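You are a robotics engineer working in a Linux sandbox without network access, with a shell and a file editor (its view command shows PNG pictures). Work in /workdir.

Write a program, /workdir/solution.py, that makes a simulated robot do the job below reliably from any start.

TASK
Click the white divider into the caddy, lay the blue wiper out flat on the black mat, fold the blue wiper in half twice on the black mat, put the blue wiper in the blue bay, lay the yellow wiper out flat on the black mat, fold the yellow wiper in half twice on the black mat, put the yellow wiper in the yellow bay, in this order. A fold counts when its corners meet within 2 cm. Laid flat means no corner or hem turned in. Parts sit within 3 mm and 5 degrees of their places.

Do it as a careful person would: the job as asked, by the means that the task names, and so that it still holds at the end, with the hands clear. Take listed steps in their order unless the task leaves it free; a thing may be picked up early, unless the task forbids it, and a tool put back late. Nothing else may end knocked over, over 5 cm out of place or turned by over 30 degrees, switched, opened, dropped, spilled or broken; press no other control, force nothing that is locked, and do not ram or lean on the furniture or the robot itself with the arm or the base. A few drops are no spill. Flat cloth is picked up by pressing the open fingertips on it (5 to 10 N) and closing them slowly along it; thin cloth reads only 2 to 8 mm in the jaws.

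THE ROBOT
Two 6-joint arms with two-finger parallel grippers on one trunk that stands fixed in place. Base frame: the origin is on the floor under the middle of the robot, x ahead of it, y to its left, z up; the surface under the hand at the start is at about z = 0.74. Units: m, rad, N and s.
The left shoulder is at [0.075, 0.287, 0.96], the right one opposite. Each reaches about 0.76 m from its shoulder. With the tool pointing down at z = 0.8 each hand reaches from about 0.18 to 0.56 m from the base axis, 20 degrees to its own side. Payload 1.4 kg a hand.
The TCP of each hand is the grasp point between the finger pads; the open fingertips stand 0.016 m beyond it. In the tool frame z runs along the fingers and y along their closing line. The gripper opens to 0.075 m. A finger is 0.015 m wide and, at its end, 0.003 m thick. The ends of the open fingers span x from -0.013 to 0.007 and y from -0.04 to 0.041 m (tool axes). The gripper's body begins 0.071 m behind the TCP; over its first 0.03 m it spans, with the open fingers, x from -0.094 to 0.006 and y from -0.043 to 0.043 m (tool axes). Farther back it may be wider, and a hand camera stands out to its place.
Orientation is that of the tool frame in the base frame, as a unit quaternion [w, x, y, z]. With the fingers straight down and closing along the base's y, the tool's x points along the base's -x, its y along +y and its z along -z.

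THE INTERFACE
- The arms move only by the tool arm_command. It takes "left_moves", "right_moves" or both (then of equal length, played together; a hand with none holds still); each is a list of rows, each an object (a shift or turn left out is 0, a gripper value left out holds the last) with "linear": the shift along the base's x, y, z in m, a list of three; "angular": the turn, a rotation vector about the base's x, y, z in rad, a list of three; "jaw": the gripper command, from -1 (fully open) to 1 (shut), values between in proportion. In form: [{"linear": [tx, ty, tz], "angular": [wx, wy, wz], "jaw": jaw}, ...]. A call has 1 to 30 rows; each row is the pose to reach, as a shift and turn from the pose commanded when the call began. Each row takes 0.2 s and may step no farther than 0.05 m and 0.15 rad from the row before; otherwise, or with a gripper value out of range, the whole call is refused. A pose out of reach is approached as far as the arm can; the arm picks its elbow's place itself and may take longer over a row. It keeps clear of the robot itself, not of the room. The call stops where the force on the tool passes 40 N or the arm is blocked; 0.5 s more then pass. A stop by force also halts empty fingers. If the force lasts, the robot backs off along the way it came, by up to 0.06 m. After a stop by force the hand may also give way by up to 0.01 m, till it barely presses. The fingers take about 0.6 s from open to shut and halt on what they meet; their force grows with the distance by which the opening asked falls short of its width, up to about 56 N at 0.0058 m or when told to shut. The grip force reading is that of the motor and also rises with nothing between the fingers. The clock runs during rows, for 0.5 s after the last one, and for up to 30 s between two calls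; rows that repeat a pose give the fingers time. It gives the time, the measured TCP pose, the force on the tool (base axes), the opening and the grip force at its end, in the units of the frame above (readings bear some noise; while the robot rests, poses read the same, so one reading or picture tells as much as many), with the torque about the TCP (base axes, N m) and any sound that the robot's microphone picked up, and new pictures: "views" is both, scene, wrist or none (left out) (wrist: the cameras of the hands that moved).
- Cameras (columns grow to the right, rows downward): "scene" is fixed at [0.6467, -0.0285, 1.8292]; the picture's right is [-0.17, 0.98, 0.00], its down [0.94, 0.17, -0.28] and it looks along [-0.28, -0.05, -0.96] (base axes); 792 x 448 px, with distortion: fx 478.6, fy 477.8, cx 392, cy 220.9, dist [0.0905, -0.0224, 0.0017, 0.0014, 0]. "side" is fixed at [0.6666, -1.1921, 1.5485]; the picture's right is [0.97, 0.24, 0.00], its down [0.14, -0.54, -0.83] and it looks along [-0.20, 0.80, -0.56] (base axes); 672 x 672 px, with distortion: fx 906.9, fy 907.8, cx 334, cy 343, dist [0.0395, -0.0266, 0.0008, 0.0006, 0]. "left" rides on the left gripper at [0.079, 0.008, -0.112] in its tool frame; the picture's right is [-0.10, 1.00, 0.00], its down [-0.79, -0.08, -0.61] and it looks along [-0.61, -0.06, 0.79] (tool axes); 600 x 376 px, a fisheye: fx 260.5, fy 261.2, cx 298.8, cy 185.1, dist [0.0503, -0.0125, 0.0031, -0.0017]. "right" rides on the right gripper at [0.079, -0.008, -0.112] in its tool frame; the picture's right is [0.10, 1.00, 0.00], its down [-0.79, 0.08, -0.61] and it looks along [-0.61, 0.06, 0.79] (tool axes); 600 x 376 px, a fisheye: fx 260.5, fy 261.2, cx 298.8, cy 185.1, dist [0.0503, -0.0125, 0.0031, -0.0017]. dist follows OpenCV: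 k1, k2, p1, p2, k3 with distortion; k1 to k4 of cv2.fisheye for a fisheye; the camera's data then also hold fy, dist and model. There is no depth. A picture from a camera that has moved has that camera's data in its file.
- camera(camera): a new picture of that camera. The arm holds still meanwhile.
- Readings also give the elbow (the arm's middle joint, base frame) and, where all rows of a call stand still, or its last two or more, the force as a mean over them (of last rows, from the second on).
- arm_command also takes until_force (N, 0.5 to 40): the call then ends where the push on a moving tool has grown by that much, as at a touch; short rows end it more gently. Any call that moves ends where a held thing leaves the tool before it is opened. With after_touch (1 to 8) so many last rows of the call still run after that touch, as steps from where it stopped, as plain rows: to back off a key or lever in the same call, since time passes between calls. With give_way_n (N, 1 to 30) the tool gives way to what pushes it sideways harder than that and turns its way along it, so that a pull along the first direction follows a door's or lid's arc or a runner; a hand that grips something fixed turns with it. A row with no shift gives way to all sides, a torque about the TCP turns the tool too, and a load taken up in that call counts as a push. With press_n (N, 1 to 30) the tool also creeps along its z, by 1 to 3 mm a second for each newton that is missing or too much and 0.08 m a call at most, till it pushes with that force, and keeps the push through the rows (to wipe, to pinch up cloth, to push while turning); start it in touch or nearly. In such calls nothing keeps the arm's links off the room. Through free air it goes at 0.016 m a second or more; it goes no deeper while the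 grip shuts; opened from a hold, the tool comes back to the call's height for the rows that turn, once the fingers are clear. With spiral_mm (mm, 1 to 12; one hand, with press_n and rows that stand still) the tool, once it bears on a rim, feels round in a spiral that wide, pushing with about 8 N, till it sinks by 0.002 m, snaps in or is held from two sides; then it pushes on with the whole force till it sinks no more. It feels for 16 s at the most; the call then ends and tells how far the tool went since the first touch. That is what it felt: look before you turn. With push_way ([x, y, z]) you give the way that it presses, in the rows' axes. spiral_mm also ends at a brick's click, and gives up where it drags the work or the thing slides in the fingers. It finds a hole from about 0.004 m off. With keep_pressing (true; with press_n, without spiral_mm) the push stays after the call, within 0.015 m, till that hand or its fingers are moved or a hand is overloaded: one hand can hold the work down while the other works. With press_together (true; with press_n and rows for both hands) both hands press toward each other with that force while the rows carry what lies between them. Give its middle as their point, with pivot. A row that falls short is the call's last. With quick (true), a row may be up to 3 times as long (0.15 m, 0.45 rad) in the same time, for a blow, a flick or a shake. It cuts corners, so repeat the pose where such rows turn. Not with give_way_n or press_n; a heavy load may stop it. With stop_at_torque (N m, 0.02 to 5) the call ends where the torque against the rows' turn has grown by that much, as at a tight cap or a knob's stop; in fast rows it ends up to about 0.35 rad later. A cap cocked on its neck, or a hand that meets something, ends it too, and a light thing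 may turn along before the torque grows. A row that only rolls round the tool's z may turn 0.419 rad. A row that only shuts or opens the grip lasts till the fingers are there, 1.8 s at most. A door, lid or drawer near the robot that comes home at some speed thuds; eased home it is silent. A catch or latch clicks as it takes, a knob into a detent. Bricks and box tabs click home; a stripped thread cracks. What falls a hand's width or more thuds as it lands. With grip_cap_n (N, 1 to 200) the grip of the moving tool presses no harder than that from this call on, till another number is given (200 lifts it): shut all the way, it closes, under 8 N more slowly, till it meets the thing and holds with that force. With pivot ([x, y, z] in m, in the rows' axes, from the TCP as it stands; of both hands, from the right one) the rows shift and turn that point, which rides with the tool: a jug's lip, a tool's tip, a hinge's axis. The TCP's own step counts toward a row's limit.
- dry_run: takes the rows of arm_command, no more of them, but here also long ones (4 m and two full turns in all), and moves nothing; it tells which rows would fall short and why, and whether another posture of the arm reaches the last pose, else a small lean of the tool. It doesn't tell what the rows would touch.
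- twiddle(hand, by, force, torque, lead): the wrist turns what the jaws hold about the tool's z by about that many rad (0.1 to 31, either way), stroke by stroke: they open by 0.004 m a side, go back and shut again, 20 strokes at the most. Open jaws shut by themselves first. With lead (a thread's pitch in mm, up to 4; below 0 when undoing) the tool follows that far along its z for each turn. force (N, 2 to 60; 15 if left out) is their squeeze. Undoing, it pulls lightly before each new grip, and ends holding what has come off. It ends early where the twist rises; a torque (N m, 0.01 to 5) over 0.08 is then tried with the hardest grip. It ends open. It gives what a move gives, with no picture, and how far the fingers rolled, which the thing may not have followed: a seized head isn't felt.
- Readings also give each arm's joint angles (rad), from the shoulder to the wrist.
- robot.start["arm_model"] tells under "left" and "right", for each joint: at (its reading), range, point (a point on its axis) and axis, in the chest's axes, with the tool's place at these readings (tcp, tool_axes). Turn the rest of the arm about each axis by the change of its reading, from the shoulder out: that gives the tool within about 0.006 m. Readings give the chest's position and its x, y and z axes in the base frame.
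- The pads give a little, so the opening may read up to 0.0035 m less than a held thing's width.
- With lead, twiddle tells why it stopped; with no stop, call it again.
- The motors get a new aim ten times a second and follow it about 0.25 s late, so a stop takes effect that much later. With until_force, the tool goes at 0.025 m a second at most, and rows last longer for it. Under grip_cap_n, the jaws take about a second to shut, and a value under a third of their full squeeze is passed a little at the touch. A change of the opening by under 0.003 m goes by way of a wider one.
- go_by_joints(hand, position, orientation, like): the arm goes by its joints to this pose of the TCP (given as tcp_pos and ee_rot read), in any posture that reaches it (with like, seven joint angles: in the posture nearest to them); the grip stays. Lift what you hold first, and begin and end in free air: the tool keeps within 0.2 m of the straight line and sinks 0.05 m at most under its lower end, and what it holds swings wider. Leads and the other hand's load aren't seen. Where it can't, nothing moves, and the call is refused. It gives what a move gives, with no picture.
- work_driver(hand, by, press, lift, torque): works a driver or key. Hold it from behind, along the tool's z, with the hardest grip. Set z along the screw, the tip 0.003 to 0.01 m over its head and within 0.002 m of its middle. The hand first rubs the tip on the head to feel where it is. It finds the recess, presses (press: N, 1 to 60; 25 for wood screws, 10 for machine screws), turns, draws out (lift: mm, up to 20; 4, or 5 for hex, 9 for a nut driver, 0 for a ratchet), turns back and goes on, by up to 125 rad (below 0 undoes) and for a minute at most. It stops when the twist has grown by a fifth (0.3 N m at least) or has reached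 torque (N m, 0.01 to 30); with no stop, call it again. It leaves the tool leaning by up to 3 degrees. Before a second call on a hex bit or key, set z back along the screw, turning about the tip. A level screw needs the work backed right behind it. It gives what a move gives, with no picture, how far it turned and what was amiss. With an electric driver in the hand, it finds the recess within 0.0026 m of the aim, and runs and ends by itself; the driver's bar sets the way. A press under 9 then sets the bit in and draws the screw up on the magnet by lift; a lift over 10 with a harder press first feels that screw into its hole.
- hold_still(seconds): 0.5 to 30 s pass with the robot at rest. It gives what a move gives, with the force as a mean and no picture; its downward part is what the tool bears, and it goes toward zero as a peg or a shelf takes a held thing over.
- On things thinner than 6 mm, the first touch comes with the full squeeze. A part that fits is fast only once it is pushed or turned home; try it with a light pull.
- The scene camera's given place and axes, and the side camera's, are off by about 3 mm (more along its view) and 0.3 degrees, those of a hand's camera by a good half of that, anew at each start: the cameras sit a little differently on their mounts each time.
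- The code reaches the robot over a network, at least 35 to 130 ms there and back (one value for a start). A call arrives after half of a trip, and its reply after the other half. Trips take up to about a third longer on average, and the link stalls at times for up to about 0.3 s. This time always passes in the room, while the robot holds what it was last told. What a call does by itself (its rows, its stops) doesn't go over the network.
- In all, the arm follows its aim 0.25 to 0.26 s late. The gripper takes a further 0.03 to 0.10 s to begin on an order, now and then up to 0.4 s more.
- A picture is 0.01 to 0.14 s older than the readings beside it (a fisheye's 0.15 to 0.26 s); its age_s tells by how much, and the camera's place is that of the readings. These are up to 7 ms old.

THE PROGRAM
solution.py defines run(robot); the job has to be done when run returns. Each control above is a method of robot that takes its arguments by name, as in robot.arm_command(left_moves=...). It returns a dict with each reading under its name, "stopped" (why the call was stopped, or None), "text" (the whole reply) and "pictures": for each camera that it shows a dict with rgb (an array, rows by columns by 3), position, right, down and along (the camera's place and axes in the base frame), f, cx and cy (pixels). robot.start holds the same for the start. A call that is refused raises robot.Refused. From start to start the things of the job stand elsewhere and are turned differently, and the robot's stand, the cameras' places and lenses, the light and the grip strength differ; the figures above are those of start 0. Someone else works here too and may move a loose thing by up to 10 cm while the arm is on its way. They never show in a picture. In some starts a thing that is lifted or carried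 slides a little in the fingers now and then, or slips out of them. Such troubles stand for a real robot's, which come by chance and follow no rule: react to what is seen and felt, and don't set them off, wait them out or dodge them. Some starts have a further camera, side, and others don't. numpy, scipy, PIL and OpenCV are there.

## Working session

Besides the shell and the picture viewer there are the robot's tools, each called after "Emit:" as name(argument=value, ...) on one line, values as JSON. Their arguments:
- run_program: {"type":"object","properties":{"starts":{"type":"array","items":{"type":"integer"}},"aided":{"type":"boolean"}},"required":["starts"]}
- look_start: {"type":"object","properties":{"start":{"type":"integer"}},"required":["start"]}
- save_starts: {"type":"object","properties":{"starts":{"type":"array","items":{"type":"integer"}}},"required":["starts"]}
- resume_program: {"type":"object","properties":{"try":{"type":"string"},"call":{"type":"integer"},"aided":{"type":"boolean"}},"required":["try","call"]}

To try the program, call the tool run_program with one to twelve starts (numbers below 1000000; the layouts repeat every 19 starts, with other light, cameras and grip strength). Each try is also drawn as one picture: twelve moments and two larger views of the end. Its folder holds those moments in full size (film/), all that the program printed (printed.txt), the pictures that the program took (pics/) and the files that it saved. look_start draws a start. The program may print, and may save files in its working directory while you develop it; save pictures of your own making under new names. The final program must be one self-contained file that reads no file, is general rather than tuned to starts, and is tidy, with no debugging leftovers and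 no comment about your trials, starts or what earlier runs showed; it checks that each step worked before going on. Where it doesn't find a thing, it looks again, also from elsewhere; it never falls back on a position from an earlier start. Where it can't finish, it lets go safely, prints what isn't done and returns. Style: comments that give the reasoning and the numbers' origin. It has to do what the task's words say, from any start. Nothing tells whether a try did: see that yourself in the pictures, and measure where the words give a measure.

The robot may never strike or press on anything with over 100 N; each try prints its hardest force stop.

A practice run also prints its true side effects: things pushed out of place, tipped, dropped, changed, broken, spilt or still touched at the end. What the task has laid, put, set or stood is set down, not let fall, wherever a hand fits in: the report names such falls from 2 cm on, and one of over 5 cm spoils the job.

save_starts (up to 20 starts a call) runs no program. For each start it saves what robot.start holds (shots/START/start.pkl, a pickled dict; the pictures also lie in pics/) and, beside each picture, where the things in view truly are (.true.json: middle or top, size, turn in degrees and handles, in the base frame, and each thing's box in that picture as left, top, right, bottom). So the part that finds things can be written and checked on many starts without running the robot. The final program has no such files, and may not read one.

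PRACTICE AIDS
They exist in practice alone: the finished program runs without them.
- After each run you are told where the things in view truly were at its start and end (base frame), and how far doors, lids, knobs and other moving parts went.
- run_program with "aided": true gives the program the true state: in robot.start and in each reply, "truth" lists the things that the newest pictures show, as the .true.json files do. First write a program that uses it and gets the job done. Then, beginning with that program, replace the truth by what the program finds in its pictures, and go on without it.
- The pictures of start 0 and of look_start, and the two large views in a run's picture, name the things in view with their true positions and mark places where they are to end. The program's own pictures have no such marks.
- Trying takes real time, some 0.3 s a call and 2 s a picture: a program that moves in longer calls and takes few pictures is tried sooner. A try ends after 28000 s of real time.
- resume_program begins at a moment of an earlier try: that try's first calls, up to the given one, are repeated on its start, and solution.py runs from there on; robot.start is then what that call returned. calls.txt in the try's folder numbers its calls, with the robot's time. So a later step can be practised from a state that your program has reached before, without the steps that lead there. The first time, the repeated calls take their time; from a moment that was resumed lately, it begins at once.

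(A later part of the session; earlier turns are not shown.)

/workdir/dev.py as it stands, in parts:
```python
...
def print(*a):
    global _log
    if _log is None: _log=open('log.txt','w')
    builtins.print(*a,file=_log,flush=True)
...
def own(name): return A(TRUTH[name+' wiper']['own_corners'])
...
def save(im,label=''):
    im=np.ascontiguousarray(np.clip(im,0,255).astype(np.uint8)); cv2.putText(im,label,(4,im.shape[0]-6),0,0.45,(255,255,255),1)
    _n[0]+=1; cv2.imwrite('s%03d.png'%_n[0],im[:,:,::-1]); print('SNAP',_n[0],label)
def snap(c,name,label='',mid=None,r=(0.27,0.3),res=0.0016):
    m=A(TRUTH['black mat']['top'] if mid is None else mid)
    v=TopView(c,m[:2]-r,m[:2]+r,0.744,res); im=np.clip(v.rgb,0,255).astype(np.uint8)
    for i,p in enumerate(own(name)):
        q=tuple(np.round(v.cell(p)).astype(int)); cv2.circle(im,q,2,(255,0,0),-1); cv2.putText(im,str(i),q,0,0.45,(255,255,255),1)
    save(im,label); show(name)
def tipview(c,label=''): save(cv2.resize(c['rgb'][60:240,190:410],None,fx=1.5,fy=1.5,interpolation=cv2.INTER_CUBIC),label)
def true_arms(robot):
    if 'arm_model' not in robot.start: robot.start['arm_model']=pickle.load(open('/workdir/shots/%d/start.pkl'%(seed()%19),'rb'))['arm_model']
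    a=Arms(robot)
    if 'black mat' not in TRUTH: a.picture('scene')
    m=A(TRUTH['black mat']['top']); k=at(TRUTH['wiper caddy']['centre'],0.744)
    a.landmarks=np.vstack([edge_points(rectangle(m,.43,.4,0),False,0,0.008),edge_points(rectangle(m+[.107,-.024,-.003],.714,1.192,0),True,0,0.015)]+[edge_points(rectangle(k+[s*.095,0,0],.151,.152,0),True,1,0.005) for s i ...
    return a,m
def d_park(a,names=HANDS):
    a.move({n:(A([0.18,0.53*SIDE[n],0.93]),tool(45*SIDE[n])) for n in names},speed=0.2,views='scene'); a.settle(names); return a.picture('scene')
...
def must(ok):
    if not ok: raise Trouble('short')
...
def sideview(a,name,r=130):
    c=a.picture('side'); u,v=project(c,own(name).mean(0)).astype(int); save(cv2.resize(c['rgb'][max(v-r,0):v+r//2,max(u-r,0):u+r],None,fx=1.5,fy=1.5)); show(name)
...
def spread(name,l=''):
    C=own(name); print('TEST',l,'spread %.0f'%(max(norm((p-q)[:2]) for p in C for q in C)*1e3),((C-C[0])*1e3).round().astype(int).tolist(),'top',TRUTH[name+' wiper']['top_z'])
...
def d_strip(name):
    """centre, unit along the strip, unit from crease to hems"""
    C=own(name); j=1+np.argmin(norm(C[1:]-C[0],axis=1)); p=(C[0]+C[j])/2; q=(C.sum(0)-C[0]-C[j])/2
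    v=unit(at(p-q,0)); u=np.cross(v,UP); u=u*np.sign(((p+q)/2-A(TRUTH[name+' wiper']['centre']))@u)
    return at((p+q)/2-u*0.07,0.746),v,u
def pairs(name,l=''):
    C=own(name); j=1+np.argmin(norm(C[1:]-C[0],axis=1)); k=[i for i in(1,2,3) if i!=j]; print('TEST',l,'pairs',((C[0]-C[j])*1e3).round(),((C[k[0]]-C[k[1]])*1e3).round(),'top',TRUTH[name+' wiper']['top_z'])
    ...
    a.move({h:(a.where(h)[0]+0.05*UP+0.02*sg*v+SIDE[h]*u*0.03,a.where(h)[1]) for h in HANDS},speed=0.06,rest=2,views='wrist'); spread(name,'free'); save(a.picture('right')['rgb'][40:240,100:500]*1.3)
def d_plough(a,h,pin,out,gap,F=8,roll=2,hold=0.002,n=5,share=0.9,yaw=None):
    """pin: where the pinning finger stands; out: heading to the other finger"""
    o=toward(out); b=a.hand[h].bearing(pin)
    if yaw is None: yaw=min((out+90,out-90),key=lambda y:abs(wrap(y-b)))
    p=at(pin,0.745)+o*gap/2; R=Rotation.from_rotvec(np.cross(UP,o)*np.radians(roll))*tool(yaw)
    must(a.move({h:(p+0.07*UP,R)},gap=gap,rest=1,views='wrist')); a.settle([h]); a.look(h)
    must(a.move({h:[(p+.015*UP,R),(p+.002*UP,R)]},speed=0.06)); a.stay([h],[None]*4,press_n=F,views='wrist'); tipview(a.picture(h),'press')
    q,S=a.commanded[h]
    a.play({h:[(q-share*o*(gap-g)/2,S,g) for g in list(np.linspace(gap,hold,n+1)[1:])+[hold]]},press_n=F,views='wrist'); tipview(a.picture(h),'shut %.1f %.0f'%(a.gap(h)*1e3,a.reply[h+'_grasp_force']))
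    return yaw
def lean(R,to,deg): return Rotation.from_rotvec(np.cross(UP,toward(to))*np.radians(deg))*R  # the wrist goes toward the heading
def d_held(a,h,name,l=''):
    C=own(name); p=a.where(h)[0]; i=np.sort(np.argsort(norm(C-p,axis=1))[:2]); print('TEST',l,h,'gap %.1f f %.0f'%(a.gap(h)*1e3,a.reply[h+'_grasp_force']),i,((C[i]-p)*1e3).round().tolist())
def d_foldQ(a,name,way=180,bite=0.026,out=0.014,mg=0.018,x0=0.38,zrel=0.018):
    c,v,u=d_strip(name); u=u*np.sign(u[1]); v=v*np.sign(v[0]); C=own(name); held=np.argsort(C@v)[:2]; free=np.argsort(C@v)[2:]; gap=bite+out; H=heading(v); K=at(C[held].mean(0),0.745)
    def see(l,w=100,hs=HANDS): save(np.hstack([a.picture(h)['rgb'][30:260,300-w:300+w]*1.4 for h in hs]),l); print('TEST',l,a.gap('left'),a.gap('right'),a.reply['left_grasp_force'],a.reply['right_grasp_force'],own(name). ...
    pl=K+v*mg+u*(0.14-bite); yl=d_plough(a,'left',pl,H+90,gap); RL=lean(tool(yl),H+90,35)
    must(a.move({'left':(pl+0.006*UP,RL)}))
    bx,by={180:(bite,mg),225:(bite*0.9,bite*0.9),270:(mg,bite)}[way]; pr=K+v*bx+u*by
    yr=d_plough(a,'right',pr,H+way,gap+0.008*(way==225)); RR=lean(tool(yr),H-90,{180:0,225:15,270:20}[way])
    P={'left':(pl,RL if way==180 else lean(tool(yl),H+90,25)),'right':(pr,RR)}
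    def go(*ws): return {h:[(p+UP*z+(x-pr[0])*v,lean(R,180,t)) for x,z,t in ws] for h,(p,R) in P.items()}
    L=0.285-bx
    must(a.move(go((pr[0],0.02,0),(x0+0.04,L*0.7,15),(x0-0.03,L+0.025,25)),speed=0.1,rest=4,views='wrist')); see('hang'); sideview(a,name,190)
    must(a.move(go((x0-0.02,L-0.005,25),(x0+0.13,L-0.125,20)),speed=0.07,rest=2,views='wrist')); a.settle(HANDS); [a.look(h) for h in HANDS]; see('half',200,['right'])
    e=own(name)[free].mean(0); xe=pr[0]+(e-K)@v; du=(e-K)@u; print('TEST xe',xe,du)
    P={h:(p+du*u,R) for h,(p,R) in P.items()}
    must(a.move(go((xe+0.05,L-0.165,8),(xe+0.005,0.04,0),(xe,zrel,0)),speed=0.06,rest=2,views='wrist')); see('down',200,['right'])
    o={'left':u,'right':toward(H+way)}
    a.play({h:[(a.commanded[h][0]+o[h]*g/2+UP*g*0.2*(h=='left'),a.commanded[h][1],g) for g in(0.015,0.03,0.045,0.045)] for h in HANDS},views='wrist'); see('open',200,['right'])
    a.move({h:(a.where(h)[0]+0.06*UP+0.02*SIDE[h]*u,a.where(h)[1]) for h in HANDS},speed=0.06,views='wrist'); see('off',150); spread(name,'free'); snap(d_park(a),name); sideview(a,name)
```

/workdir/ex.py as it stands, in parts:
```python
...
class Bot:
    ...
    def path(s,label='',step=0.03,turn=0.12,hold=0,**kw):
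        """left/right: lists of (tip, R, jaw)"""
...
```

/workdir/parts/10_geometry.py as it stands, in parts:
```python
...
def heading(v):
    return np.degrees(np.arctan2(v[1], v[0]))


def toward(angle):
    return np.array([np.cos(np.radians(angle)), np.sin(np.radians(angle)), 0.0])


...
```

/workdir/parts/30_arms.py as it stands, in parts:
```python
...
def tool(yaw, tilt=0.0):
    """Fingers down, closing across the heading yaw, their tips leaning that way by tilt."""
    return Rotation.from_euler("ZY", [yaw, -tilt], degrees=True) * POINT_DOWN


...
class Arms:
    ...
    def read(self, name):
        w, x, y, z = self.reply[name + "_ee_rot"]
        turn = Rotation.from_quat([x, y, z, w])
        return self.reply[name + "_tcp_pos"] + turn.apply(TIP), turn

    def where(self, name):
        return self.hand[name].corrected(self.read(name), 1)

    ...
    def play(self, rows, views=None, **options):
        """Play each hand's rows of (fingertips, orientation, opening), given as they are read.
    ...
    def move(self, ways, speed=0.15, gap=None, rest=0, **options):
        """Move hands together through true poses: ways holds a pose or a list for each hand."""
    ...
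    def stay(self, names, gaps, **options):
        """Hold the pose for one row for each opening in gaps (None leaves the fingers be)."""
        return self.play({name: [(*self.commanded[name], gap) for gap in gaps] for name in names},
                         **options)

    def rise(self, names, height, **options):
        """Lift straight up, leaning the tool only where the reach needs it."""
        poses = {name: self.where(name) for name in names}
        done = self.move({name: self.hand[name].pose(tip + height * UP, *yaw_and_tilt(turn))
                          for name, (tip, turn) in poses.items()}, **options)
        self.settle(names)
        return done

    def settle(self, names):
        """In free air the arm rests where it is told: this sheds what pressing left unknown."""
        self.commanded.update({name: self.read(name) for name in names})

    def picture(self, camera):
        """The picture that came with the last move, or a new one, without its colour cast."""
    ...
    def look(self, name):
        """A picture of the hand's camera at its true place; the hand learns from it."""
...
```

View /workdir/tmp/a.png

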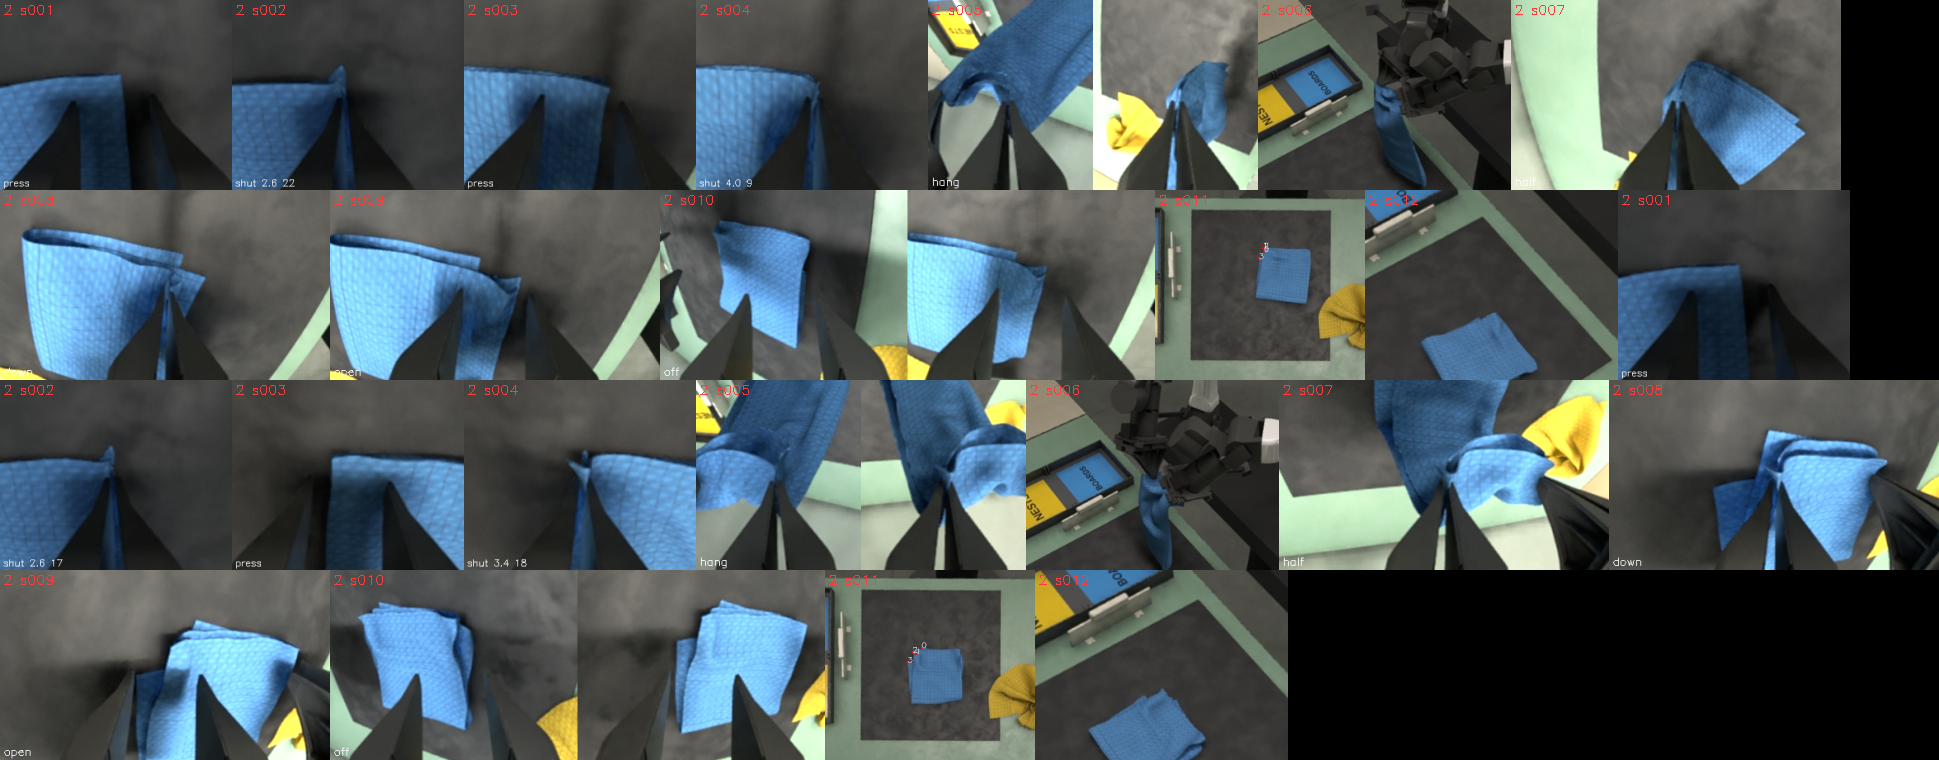

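```bash
cd /workdir; python3 - <<'E'
s=open('dev.py').read()
i=s.index('def d_foldQ'); s=s[:i]
s+='''def d_foldC(a,name,lw=180,bite=0.024,out=0.014,mg=0.015,xfree=0.53,zrel=0.018,tl=45,t2=(30,18),flip=0,H2=0.09):
    c,v,u=d_strip(name); u=u*np.sign(u[1]); v=v*np.sign(v[0]); C=own(name); held=np.argsort(C@v)[:2]; free=np.argsort(C@v)[2:]; gap=bite+out; H=heading(v); K=at(C[held].mean(0),0.745)
    def see(l,w=100,hs=HANDS): save(np.hstack([a.picture(h)['rgb'][30:260,300-w:300+w]*1.4 for h in hs]),l); print('TEST',l,a.gap('left'),a.gap('right'),a.reply['left_grasp_force'],a.reply['right_grasp_force'],own(name).tolist())
    pl=K+v*bite+u*(0.14-mg) if lw==180 else K+v*mg+u*(0.14-bite); yl=d_plough(a,'left',pl,H+lw,gap,hold=0.001)
    must(a.move({'left':(pl+0.015*UP,lean(tool(yl),H+90,tl))},views='wrist')); K2=at(own(name)[held].mean(0),0.745); print('TEST moved',K2-K)
    pr=K2+v*bite+u*mg; yr=d_plough(a,'right',pr,H+180,gap)
    P={'left':(pl,lean(tool(yl),H+90,t2[0])),'right':(pr,lean(tool(yr),H-90,t2[1]))}
    def go(*ws): return {h:[(p+UP*z+(x-pr[0])*v,lean(R,180,t)) for x,z,t in ws] for h,(p,R) in P.items()}
    L=0.285-bite; xc=xfree-0.1425; r=0.1425-bite
    must(a.move(go((pr[0],0.02,0),(xc-r*0.55,r*0.75,0),(xc,H2,0)),speed=0.07,rest=2,views='wrist')); a.settle(HANDS); [a.look(h) for h in HANDS]; see('half',200)
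    e=own(name)[free].mean(0); xe=pr[0]+(e-pr)@v-bite; du=(e-K2)@u; print('TEST xe',xe,du)
    P={h:(p+du*u,R) for h,(p,R) in P.items()}
    must(a.move(go((xe-0.04,0.06,flip/2),(xe-0.005,0.03,flip),(xe,zrel,flip)),speed=0.06,rest=2,views='wrist')); see('down',150)
    o={'left':v if lw==180 else u,'right':v}
    a.play({h:[(a.commanded[h][0]+o[h]*g/2,a.commanded[h][1],g) for g in(0.015,0.03,0.045,0.045)] for h in HANDS},views='wrist'); see('open',150)
    a.move({h:(a.where(h)[0]+0.06*UP+0.03*SIDE[h]*u,a.where(h)[1]) for h in HANDS},speed=0.06,views='wrist'); see('off',150); spread(name,'free'); snap(d_park(a),name); sideview(a,name)
'''
open('dev.py','w').write(s)
E
cat > solution.py <<'E'
import sys; sys.path.insert(0,'/workdir')
from dev import *
@guard
def run(robot):
    a,m=true_arms(robot); name='blue'; d_foldC(a,name,xfree=0.52)
E
```

```text
(no output)
```

Emit:
resume_program(try="039_start2", call=74, aided=true)

```text
start 2: the program ran to its end; ended at 221 s after 7 calls; force stops 0; side effects: wiper blue is still touched; picture: runs/042_start2/film.png
truly, at the start (base frame, m): white divider middle [0.424, -0.333, 0.771], turned 2.0 degrees; blue wiper middle [0.321, 0.248, 0.762], its own corners [[0.276, 0.338, 0.741], [0.282, 0.236, 0.741], [0.331, 0.142, 0.741], [0.39, 0.315, 0.743]], 30% lying open; black mat top [0.47, -0.09, 0.743], turned -90.0 degrees; blue bay top [0.356, -0.46, 0.744], turned -90.0 degrees; yellow wiper middle [0.576, 0.195, 0.758], its own corners [[0.566, 0.26, 0.741], [0.625, 0.181, 0.741], [0.621, 0.081, 0.744], [0.458, 0.233, 0.741]], 33% lying open; yellow bay top [0.544, -0.46, 0.744], turned -90.0 degrees; wiper caddy middle [0.45, -0.46, 0.758], turned -90.0 degrees
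truly, at the end (base frame, m): white divider middle [0.424, -0.333, 0.771], turned 2.0 degrees; blue wiper middle [0.466, -0.068, 0.747], its own corners [[0.611, -0.133, 0.744], [0.325, -0.122, 0.744], [0.321, -0.107, 0.749], [0.606, -0.136, 0.746]], 47% lying open; black mat top [0.47, -0.09, 0.743], turned -90.0 degrees; blue bay top [0.356, -0.46, 0.744], turned -90.0 degrees; yellow wiper middle [0.576, 0.195, 0.758], its own corners [[0.566, 0.26, 0.741], [0.625, 0.181, 0.741], [0.621, 0.081, 0.744], [0.458, 0.233, 0.741]], 33% lying open; yellow bay top [0.544, -0.46, 0.744], turned -90.0 degrees; wiper caddy middle [0.45, -0.46, 0.758], turned -90.0 degrees
EXC
```

```bash
/workdir/lg '042' 230 'TEST|>>|Error|line '
```

```text
14:23:44
TEST moved [-0.0095  0.029   0.    ]
      >> right hand out of reach, approached as far as the arm can: row 2 (row 2: the arm would meet the other arm; short by 0.01 m and 0.017 rad)
  File "/workdir/dev.py", line 36, in g
  File "solution.py", line 5, in run
  File "/workdir/dev.py", line 218, in d_foldC
  File "/workdir/dev.py", line 206, in d_plough
  File "/workdir/dev.py", line 88, in must
81 221.0 s arm_command
```

View /workdir/tmp/a.png

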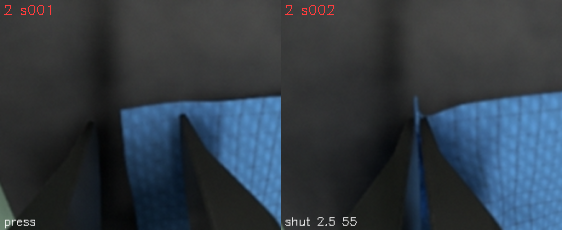

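```bash
cd /workdir; sed -i 's/xfree=0.52)/xfree=0.52,lw=90,tl=35,t2=(35,0),mg=0.016)/' solution.py
```

```text
(no output)
```

Emit:
resume_program(try="039_start2", call=74, aided=true)

```text
start 2: the program ran to its end; ended at 233 s after 13 calls; force stops 0; side effects: wiper blue is still touched; picture: runs/043_start2/film.png
truly, at the start (base frame, m): white divider middle [0.424, -0.333, 0.771], turned 2.0 degrees; blue wiper middle [0.321, 0.248, 0.762], its own corners [[0.276, 0.338, 0.741], [0.282, 0.236, 0.741], [0.331, 0.142, 0.741], [0.39, 0.315, 0.743]], 30% lying open; black mat top [0.47, -0.09, 0.743], turned -90.0 degrees; blue bay top [0.356, -0.46, 0.744], turned -90.0 degrees; yellow wiper middle [0.576, 0.195, 0.758], its own corners [[0.566, 0.26, 0.741], [0.625, 0.181, 0.741], [0.621, 0.081, 0.744], [0.458, 0.233, 0.741]], 33% lying open; yellow bay top [0.544, -0.46, 0.744], turned -90.0 degrees; wiper caddy middle [0.45, -0.46, 0.758], turned -90.0 degrees
truly, at the end (base frame, m): white divider middle [0.424, -0.333, 0.771], turned 2.0 degrees; blue wiper middle [0.499, -0.053, 0.753], its own corners [[0.565, -0.116, 0.744], [0.435, -0.054, 0.759], [0.553, -0.112, 0.8], [0.559, -0.12, 0.746]], 22% lying open; black mat top [0.47, -0.09, 0.743], turned -90.0 degrees; blue bay top [0.356, -0.46, 0.744], turned -90.0 degrees; yellow wiper middle [0.576, 0.195, 0.758], its own corners [[0.566, 0.26, 0.741], [0.625, 0.181, 0.741], [0.621, 0.081, 0.744], [0.458, 0.233, 0.741]], 33% lying open; yellow bay top [0.544, -0.46, 0.744], turned -90.0 degrees; wiper caddy middle [0.45, -0.46, 0.758], turned -90.0 degrees
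EXC
```

```bash
/workdir/lg '043' 230 'TEST|>>|Error|line '
```

```text
14:25:11
TEST moved [-0.0045  0.001   0.    ]
TEST half 0.0026 0.0022 11.0 2.0 [[0.565, -0.116, 0.744], [0.3, -0.07, 0.744], [0.381, -0.139, 0.839], [0.558, -0.121, 0.745]]
TEST xe 0.537826008403544 0.01823949475199223
      >> right hand out of reach, approached as far as the arm can: row 17 (row 17: joint 4 at its end (1 is at the shoulder); short by 0.008 m and 0.0 rad)
  File "/workdir/dev.py", line 36, in g
  File "solution.py", line 5, in run
  File "/workdir/dev.py", line 225, in d_foldC
  File "/workdir/dev.py", line 88, in must
87 233.3 s arm_command
```

View /workdir/tmp/a.png

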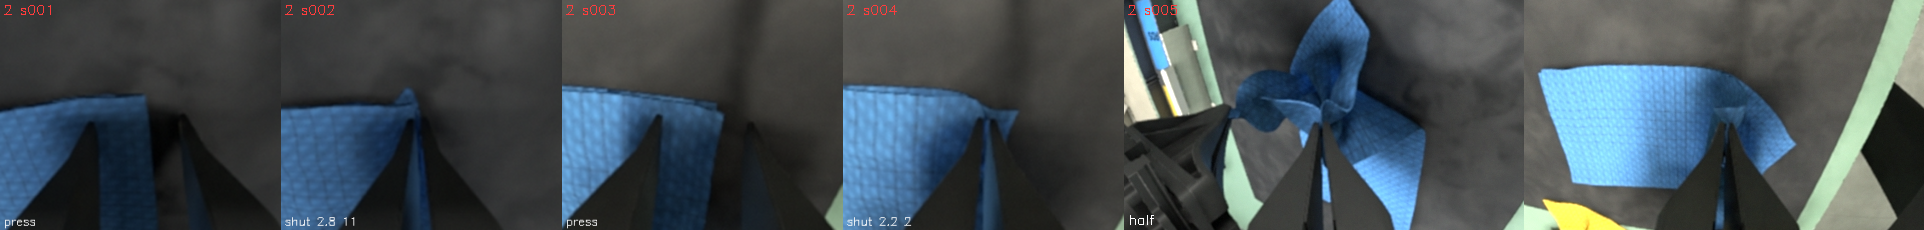

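```bash
cd /workdir; python3 - <<'E'
s=open('dev.py').read()
s=s.replace("share=0.9,yaw=None):","share=0.9,yaw=None,more=0,pic=True):")
s=s.replace("""a.stay([h],[None]*4,press_n=F,views='wrist'); tipview(a.picture(h),'press')
    q,S=a.commanded[h]
    a.play({h:[(q-share*o*(gap-g)/2,S,g)""","""a.stay([h],[None]*4,press_n=F)
    q,S=a.commanded[h]
    a.play({h:[(q-share*o*(gap-g)/2,lean(S,out,more*(1-g/gap)**2),g)""")
open('dev.py','w').write(s)
E
cat > solution.py <<'E'
import sys; sys.path.insert(0,'/workdir')
from dev import *
@guard
def run(robot):
    a,m=true_arms(robot); name='blue'; h='right'
    for kw in [dict(roll=6),dict(roll=6,more=8),dict(roll=10),dict(roll=6,F=14),dict(roll=3,F=14)]*2+[dict(roll=6,more=8,bite=0.018),dict(roll=6,more=8,bite=0.032)]:
        c,v,u=d_strip(name); u=u*np.sign(u[1]); v=v*np.sign(v[0]); C=own(name); K=at(C[1:3].mean(0),0.745); l=str(kw); kw=dict(kw); b=kw.pop('bite',0.024)
        d_plough(a,h,K+v*b+u*0.016,heading(-v),b+0.014,**kw)
        a.rise([h],0.025,speed=0.05,rest=1,views='wrist'); d_held(a,h,name,l)
        a.play({h:[(a.commanded[h][0]-v*g/2-0.007*UP,a.commanded[h][1],g) for g in(0.003,0.02,0.04,0.04)]}); a.rise([h],0.05,views='wrist'); pairs(name,'   ')
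    tipview(a.picture(h))
E
```

```text
(no output)
```

Emit:
resume_program(try="039_start2", call=74, aided=true)

```text
start 2: the program ran to its end; ended at 334 s after 84 calls; force stops 0; side effects: none; picture: runs/044_start2/film.png
truly, at the start (base frame, m): white divider middle [0.424, -0.333, 0.771], turned 2.0 degrees; blue wiper middle [0.321, 0.248, 0.762], its own corners [[0.276, 0.338, 0.741], [0.282, 0.236, 0.741], [0.331, 0.142, 0.741], [0.39, 0.315, 0.743]], 30% lying open; black mat top [0.47, -0.09, 0.743], turned -90.0 degrees; blue bay top [0.356, -0.46, 0.744], turned -90.0 degrees; yellow wiper middle [0.576, 0.195, 0.758], its own corners [[0.566, 0.26, 0.741], [0.625, 0.181, 0.741], [0.621, 0.081, 0.744], [0.458, 0.233, 0.741]], 33% lying open; yellow bay top [0.544, -0.46, 0.744], turned -90.0 degrees; wiper caddy middle [0.45, -0.46, 0.758], turned -90.0 degrees
truly, at the end (base frame, m): white divider middle [0.424, -0.333, 0.771], turned 2.0 degrees; blue wiper middle [0.442, -0.095, 0.746], its own corners [[0.598, -0.141, 0.744], [0.323, -0.178, 0.75], [0.319, -0.168, 0.769], [0.579, -0.159, 0.744]], 50% lying open; black mat top [0.47, -0.09, 0.743], turned -90.0 degrees; blue bay top [0.356, -0.46, 0.744], turned -90.0 degrees; yellow wiper middle [0.576, 0.195, 0.758], its own corners [[0.566, 0.26, 0.741], [0.625, 0.181, 0.741], [0.621, 0.081, 0.744], [0.458, 0.233, 0.741]], 33% lying open; yellow bay top [0.544, -0.46, 0.744], turned -90.0 degrees; wiper caddy middle [0.45, -0.46, 0.758], turned -90.0 degrees; folded blue t-shirt middle [0.452, 0.801, 0.769], turned -89.0 degrees; folded blue t-shirt middle [0.46, 0.792, 0.749], turned -91.0 degrees
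```

```bash
/workdir/lg '044' 200 'TEST|>>|Error|line '
```

```text
14:28:30
      >> stopped in row 4 (right hand): the held thing left the tool; the commanded pose is now the measured one
TEST {'roll': 6} right gap 2.2 f 0 [1 2] [[-19.0, -19.0, -19.0], [-2.0, -14.0, 7.0]]
TEST     pairs [ 5.  3. -2.] [ 6. -2. -8.] top 0.757
      >> stopped in row 6 (right hand): the held thing left the tool; the commanded pose is now the measured one
      >> stopped in row 3 (right hand): the held thing left the tool; the commanded pose is now the measured one
TEST {'roll': 6, 'more': 8} right gap 2.1 f 3 [1 2] [[-13.0, -18.0, -7.0], [-4.0, -15.0, 9.0]]
TEST     pairs [ 8.  5. -1.] [ 6. -2. -6.] top 0.756
      >> stopped in row 6 (right hand): the held thing left the tool; the commanded pose is now the measured one
TEST {'roll': 10} right gap 2.3 f 4 [1 2] [[-12.0, -16.0, -26.0], [-2.0, -15.0, -3.0]]
TEST     pairs [ 8.  5. -1.] [ 9. -1. -2.] top 0.756
TEST {'roll': 6, 'F': 14} right gap 2.1 f 2 [1 2] [[-17.0, -20.0, -19.0], [-3.0, -16.0, -2.0]]
TEST     pairs [ 8.  6. -1.] [-3. -1. -1.] top 0.758
TEST {'roll': 3, 'F': 14} right gap 2.5 f 55 [1 2] [[-3.0, -15.0, 5.0], [-2.0, -17.0, 10.0]]
TEST     pairs [ 8.  6. -1.] [ 8. -5. -6.] top 0.758
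      >> stopped in row 6 (right hand): the held thing left the tool; the commanded pose is now the measured one
TEST {'roll': 6} right gap 2.2 f 2 [1 2] [[-15.0, -15.0, -25.0], [-2.0, -15.0, 9.0]]
TEST     pairs [10.  8.  0.] [  8.  -4. -11.] top 0.763
TEST {'roll': 6, 'more': 8} right gap 2.3 f 2 [1 2] [[-18.0, -17.0, -22.0], [-2.0, -14.0, 9.0]]
TEST     pairs [13. 12.  0.] [  9.  -5. -11.] top 0.764
TEST {'roll': 10} right gap 2.1 f 2 [1 2] [[-18.0, -20.0, -22.0], [-3.0, -11.0, 8.0]]
TEST     pairs [16. 14.  0.] [ 13.  -7. -10.] top 0.762
      >> stopped in row 4 (right hand): the held thing left the tool; the commanded pose is now the measured one
TEST {'roll': 6, 'F': 14} right gap 2.0 f 2 [1 2] [[-19.0, -20.0, -18.0], [-4.0, -10.0, 7.0]]
TEST     pairs [16. 15.  0.] [  9.  -8. -16.] top 0.768
TEST {'roll': 3, 'F': 14} right gap 2.7 f 19 [1 2] [[-4.0, -12.0, 5.0], [-4.0, -9.0, 24.0]]
TEST     pairs [17. 17.  0.] [ 12. -11. -13.] top 0.769
TEST {'roll': 6, 'more': 8, 'bite': 0.018} right gap 2.5 f 2 [1 2] [[-14.0, -19.0, -20.0], [-2.0, -10.0, 9.0]]
TEST     pairs [19. 19.  0.] [ 13.  -9. -10.] top 0.765
      >> stopped in row 6 (right hand): the held thing left the tool; the commanded pose is now the measured one
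TEST {'roll': 6, 'more': 8, 'bite': 0.032} right gap 2.3 f 2 [1 2] [[-10.0, -19.0, -21.0], [-2.0, -13.0, 13.0]]
TEST     pairs [19. 18.  0.] [  4. -10. -19.] top 0.77
158 334.1 s arm_command
```

View /workdir/tmp/a.png

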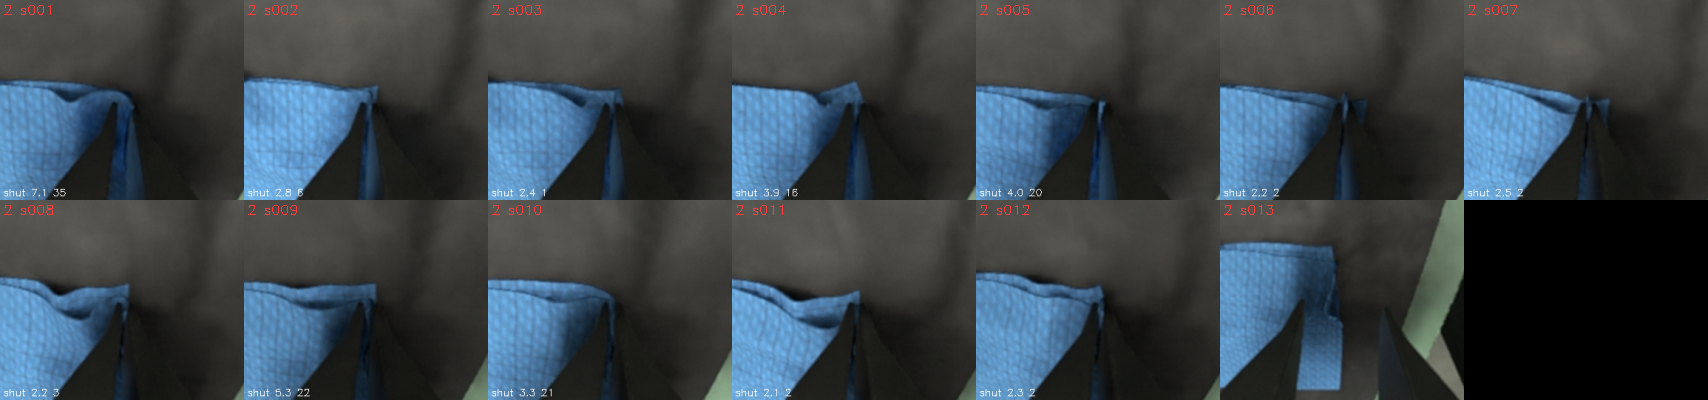

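```bash
cd /workdir; sed -i 's/for kw in .*/for kw in [dict(roll=1,F=14),dict(roll=-1,F=14),dict(roll=3,F=20),dict(roll=1,F=20),dict(roll=1,F=14,bite=0.034),dict(roll=3,F=14,bite=0.034),dict(roll=-1,F=20,bite=0.034)]*2:/; s/; pairs(name,.   .)//' solution.py; echo "    pairs(name)" >> solution.py
```

```text
(no output)
```

Emit:
resume_program(try="039_start2", call=74, aided=true)

```text
start 2: the program ran to its end; ended at 354 s after 98 calls; force stops 0; side effects: none; picture: runs/045_start2/film.png
truly, at the start (base frame, m): white divider middle [0.424, -0.333, 0.771], turned 2.0 degrees; blue wiper middle [0.321, 0.248, 0.762], its own corners [[0.276, 0.338, 0.741], [0.282, 0.236, 0.741], [0.331, 0.142, 0.741], [0.39, 0.315, 0.743]], 30% lying open; black mat top [0.47, -0.09, 0.743], turned -90.0 degrees; blue bay top [0.356, -0.46, 0.744], turned -90.0 degrees; yellow wiper middle [0.576, 0.195, 0.758], its own corners [[0.566, 0.26, 0.741], [0.625, 0.181, 0.741], [0.621, 0.081, 0.744], [0.458, 0.233, 0.741]], 33% lying open; yellow bay top [0.544, -0.46, 0.744], turned -90.0 degrees; wiper caddy middle [0.45, -0.46, 0.758], turned -90.0 degrees
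truly, at the end (base frame, m): white divider middle [0.424, -0.333, 0.771], turned 2.0 degrees; blue wiper middle [0.417, -0.105, 0.746], its own corners [[0.571, -0.156, 0.744], [0.296, -0.175, 0.744], [0.28, -0.173, 0.75], [0.551, -0.173, 0.744]], 51% lying open; black mat top [0.47, -0.09, 0.743], turned -90.0 degrees; blue bay top [0.356, -0.46, 0.744], turned -90.0 degrees; yellow wiper middle [0.576, 0.195, 0.758], its own corners [[0.566, 0.26, 0.741], [0.625, 0.181, 0.741], [0.621, 0.081, 0.744], [0.458, 0.233, 0.741]], 33% lying open; yellow bay top [0.544, -0.46, 0.744], turned -90.0 degrees; wiper caddy middle [0.45, -0.46, 0.758], turned -90.0 degrees; folded blue t-shirt middle [0.452, 0.801, 0.769], turned -89.0 degrees; folded blue t-shirt middle [0.46, 0.792, 0.749], turned -91.0 degrees
```

```bash
/workdir/lg '045' 220 'TEST|>>|Error|line '
```

```text
14:32:22
TEST {'roll': 1, 'F': 14} right gap 2.3 f 1 [1 2] [[-22.0, -16.0, -21.0], [-2.0, -15.0, 7.0]]
      >> stopped in row 6 (right hand): the held thing left the tool; the commanded pose is now the measured one
      >> stopped in row 3 (right hand): the held thing left the tool; the commanded pose is now the measured one
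TEST {'roll': -1, 'F': 14} right gap 2.2 f 4 [1 2] [[-16.0, -17.0, -13.0], [-1.0, -16.0, 7.0]]
      >> stopped in row 4 (right hand): the held thing left the tool; the commanded pose is now the measured one
TEST {'roll': 3, 'F': 20} right gap 2.0 f 4 [1 2] [[-22.0, -14.0, -7.0], [-3.0, -17.0, 15.0]]
TEST {'roll': 1, 'F': 20} right gap 2.6 f 24 [1 2] [[-3.0, -12.0, 9.0], [-3.0, -15.0, 10.0]]
TEST {'roll': 1, 'F': 14, 'bite': 0.034} right gap 3.1 f 8 [1 2] [[-3.0, -6.0, 14.0], [-2.0, -8.0, 19.0]]
TEST {'roll': 3, 'F': 14, 'bite': 0.034} right gap 6.9 f 36 [1 2] [[-3.0, -9.0, 7.0], [-4.0, -12.0, 18.0]]
TEST {'roll': -1, 'F': 20, 'bite': 0.034} right gap 3.4 f 11 [1 2] [[-4.0, -17.0, 1.0], [-3.0, -16.0, -1.0]]
TEST {'roll': 1, 'F': 14} right gap 3.7 f 9 [1 2] [[-3.0, -16.0, 9.0], [-2.0, -19.0, -1.0]]
TEST {'roll': -1, 'F': 14} right gap 3.1 f 23 [1 2] [[-2.0, -17.0, 8.0], [-1.0, -18.0, -2.0]]
TEST {'roll': 3, 'F': 20} right gap 3.8 f 11 [1 2] [[-3.0, -15.0, 9.0], [-2.0, -17.0, -3.0]]
TEST {'roll': 1, 'F': 20} right gap 3.4 f 12 [1 2] [[-3.0, -18.0, 1.0], [-2.0, -13.0, -3.0]]
TEST {'roll': 1, 'F': 14, 'bite': 0.034} right gap 3.0 f 19 [1 2] [[-3.0, -6.0, 16.0], [-1.0, -15.0, 11.0]]
TEST {'roll': 3, 'F': 14, 'bite': 0.034} right gap 3.0 f 18 [1 2] [[-4.0, -9.0, 14.0], [-2.0, -16.0, 11.0]]
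TEST {'roll': -1, 'F': 20, 'bite': 0.034} right gap 3.3 f 9 [1 2] [[-4.0, -11.0, -5.0], [-3.0, -17.0, 9.0]]
TEST  pairs [20. 17.  0.] [16. -2. -6.] top 0.766
172 354.1 s arm_command
```

View /workdir/tmp/a.png

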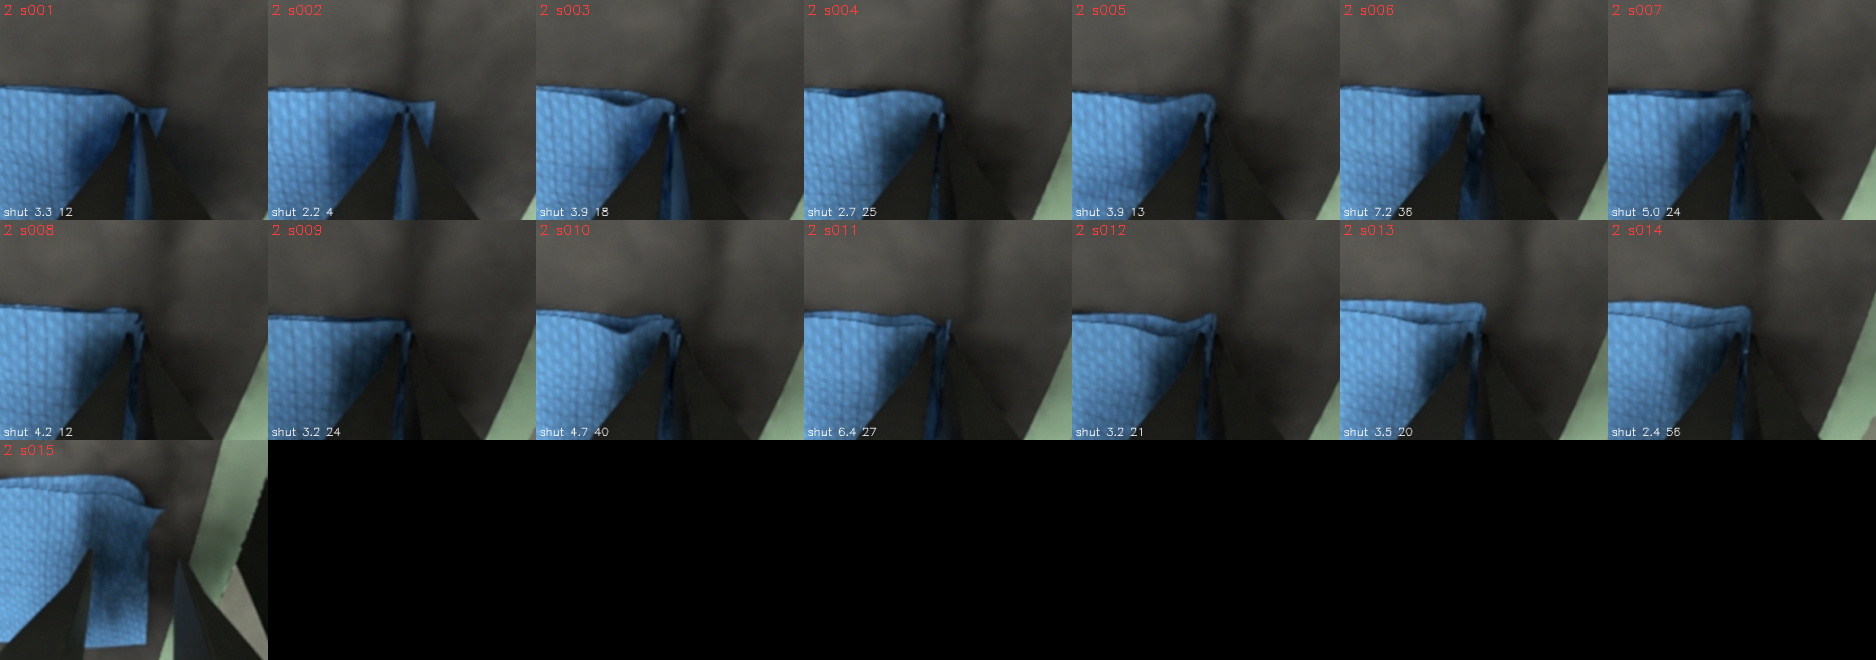

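```bash
cd /workdir; python3 - <<'E'
s=open('dev.py').read()
s=s.replace("def d_plough(a,h,pin,out,gap,F=8,","def d_plough(a,h,pin,out,gap,F=14,")
s=s.replace("K+v*mg+u*(0.14-bite); yl=d_plough(a,'left',pl,H+lw,gap,hold=0.001)","K+v*mg+u*(0.14-0.022); yl=d_plough(a,'left',pl,H+lw,0.036,hold=0.001,F=8)")
s=s.replace("(xc-r*0.55,r*0.75,0),(xc,H2,0))","(xc,r+0.015,0))")
s=s.replace("go((xe-0.04,0.06,flip/2),(xe-0.005,0.03,flip),(xe,zrel,flip))","go((xe-0.01,0.04,flip),(xe,zrel,flip))")
open('dev.py','w').write(s)
E
cat > solution.py <<'E'
import sys; sys.path.insert(0,'/workdir')
from dev import *
@guard
def run(robot):
    a,m=true_arms(robot); name='blue'; d_foldC(a,name,xfree=0.5,lw=90,tl=35,t2=(35,0),mg=0.016,bite=0.034)
E
```

```text
(no output)
```

Emit:
resume_program(try="039_start2", call=74, aided=true)

```text
start 2: the program ran to its end; ended at 242 s after 17 calls; force stops 0; side effects: none; picture: runs/046_start2/film.png
truly, at the start (base frame, m): white divider middle [0.424, -0.333, 0.771], turned 2.0 degrees; blue wiper middle [0.321, 0.248, 0.762], its own corners [[0.276, 0.338, 0.741], [0.282, 0.236, 0.741], [0.331, 0.142, 0.741], [0.39, 0.315, 0.743]], 30% lying open; black mat top [0.47, -0.09, 0.743], turned -90.0 degrees; blue bay top [0.356, -0.46, 0.744], turned -90.0 degrees; yellow wiper middle [0.576, 0.195, 0.758], its own corners [[0.566, 0.26, 0.741], [0.625, 0.181, 0.741], [0.621, 0.081, 0.744], [0.458, 0.233, 0.741]], 33% lying open; yellow bay top [0.544, -0.46, 0.744], turned -90.0 degrees; wiper caddy middle [0.45, -0.46, 0.758], turned -90.0 degrees
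truly, at the end (base frame, m): white divider middle [0.424, -0.333, 0.771], turned 2.0 degrees; blue wiper middle [0.5, -0.076, 0.75], its own corners [[0.577, -0.128, 0.744], [0.548, -0.147, 0.758], [0.584, -0.13, 0.752], [0.558, -0.139, 0.745]], 28% lying open; black mat top [0.47, -0.09, 0.743], turned -90.0 degrees; blue bay top [0.356, -0.46, 0.744], turned -90.0 degrees; yellow wiper middle [0.576, 0.195, 0.758], its own corners [[0.566, 0.26, 0.741], [0.625, 0.181, 0.741], [0.621, 0.081, 0.744], [0.458, 0.233, 0.741]], 33% lying open; yellow bay top [0.544, -0.46, 0.744], turned -90.0 degrees; wiper caddy middle [0.45, -0.46, 0.758], turned -90.0 degrees; folded blue t-shirt middle [0.452, 0.801, 0.769], turned -89.0 degrees; folded blue t-shirt middle [0.46, 0.792, 0.749], turned -91.0 degrees
```

```bash
/workdir/lg '046' 230 'TEST|>>|Error|line '
```

```text
14:33:46
TEST moved [-0.01    0.0065  0.    ]
TEST half 0.0019 0.003 55.2 7.6 [[0.576, -0.128, 0.744], [0.364, -0.141, 0.858], [0.364, -0.126, 0.864], [0.557, -0.139, 0.744]]
TEST xe 0.5318602274383519 -0.0027222862141981097
TEST down 0.0019 0.0031 54.4 8.2 [[0.576, -0.128, 0.744], [0.523, -0.141, 0.756], [0.523, -0.127, 0.762], [0.558, -0.139, 0.746]]
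      >> right hand out of reach, approached as far as the arm can: row 2 (row 2: joint 4 at its end (1 is at the shoulder); short by 0.006 m and 0.0 rad)
TEST open 0.0298 0.0299 0.1 0.1 [[0.576, -0.128, 0.744], [0.536, -0.139, 0.772], [0.555, -0.128, 0.774], [0.558, -0.139, 0.745]]
TEST off 0.0298 0.0299 0.0 0.0 [[0.577, -0.128, 0.744], [0.548, -0.147, 0.758], [0.584, -0.13, 0.752], [0.558, -0.139, 0.745]]
TEST free spread 40 [[0, 0, 0], [-29, -19, 14], [7, -2, 8], [-19, -11, 1]] top 0.787
91 241.4 s camera
```

View /workdir/tmp/a.png

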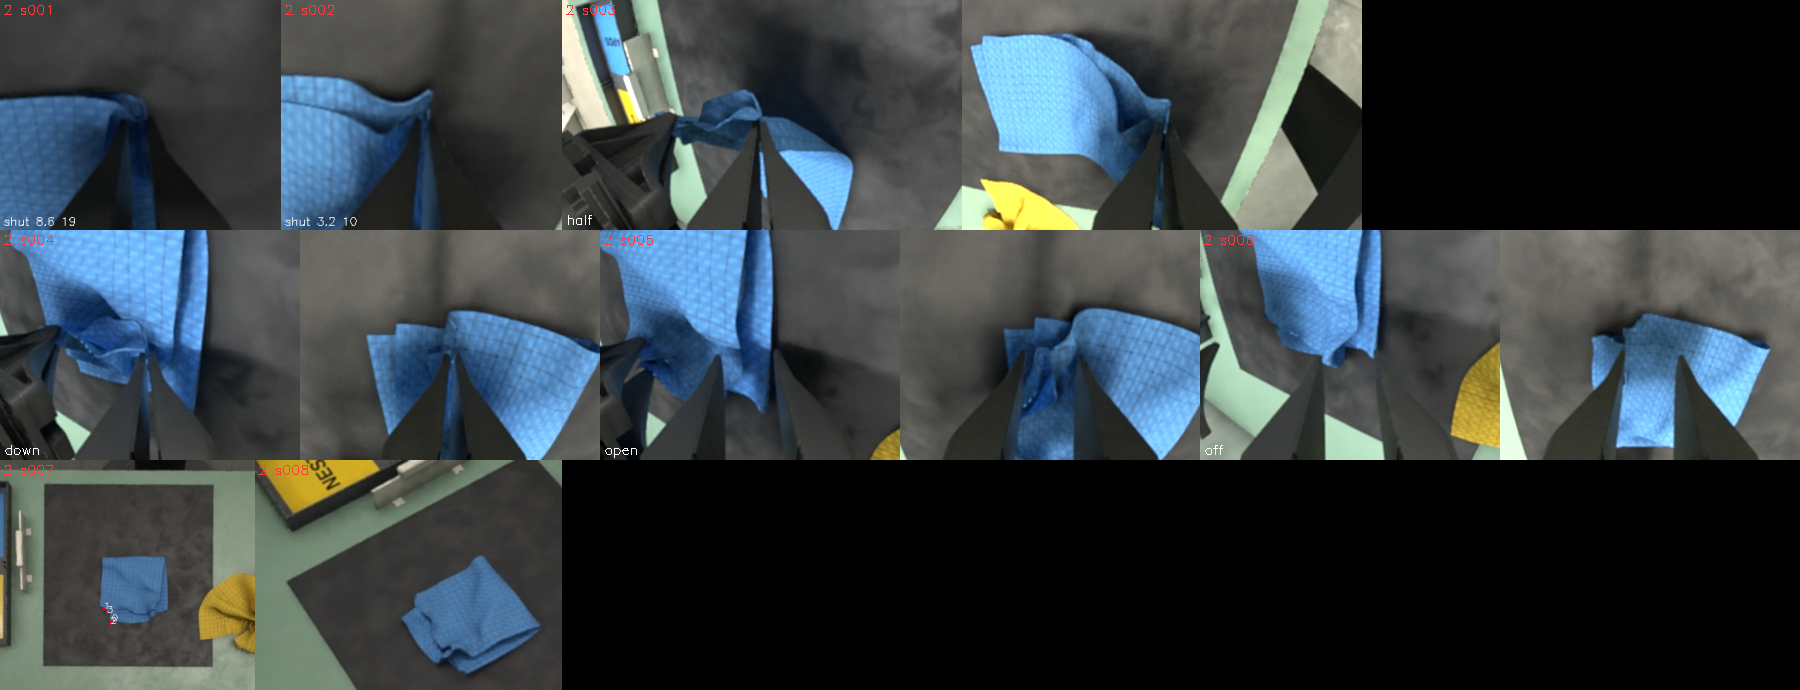

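```bash
cd /workdir; python3 - <<'E'
s=open('dev.py').read()
s=s.replace("more=0,pic=True):","more=0,tilt=0):")
s=s.replace("p=at(pin,0.745)+o*gap/2; R=Rotation.from_rotvec(np.cross(UP,o)*np.radians(roll))*tool(yaw)","p=at(pin,0.745)+o*gap/2+(toward(yaw)*0.007+UP*0.003)*(tilt>5); R=Rotation.from_rotvec(np.cross(UP,o)*np.radians(roll))*tool(yaw,tilt)")
i=s.index("    pl=K+v*bite+u*(0.14-mg) if lw"); j=s.index("K2=at(own")
s=s[:i]+"    pl=K+v*bite+u*(0.14-mg); yl=d_plough(a,'left',pl,H+180,gap,hold=0.001,F=8,tilt=tl); pairs(name,'left')\n    "+s[j:]
s=s.replace("(xc,r+0.015,0))","(0.36,0.36+L+0.07-xfree,10),(xc,r+0.015,0))")
open('dev.py','w').write(s)
E
cat > solution.py <<'E'
import sys; sys.path.insert(0,'/workdir')
from dev import *
@guard
def run(robot):
    a,m=true_arms(robot); name='blue'; d_foldC(a,name,xfree=0.51,tl=39,t2=(39,3),mg=0.012,bite=0.034)
E
```

```text
(no output)
```

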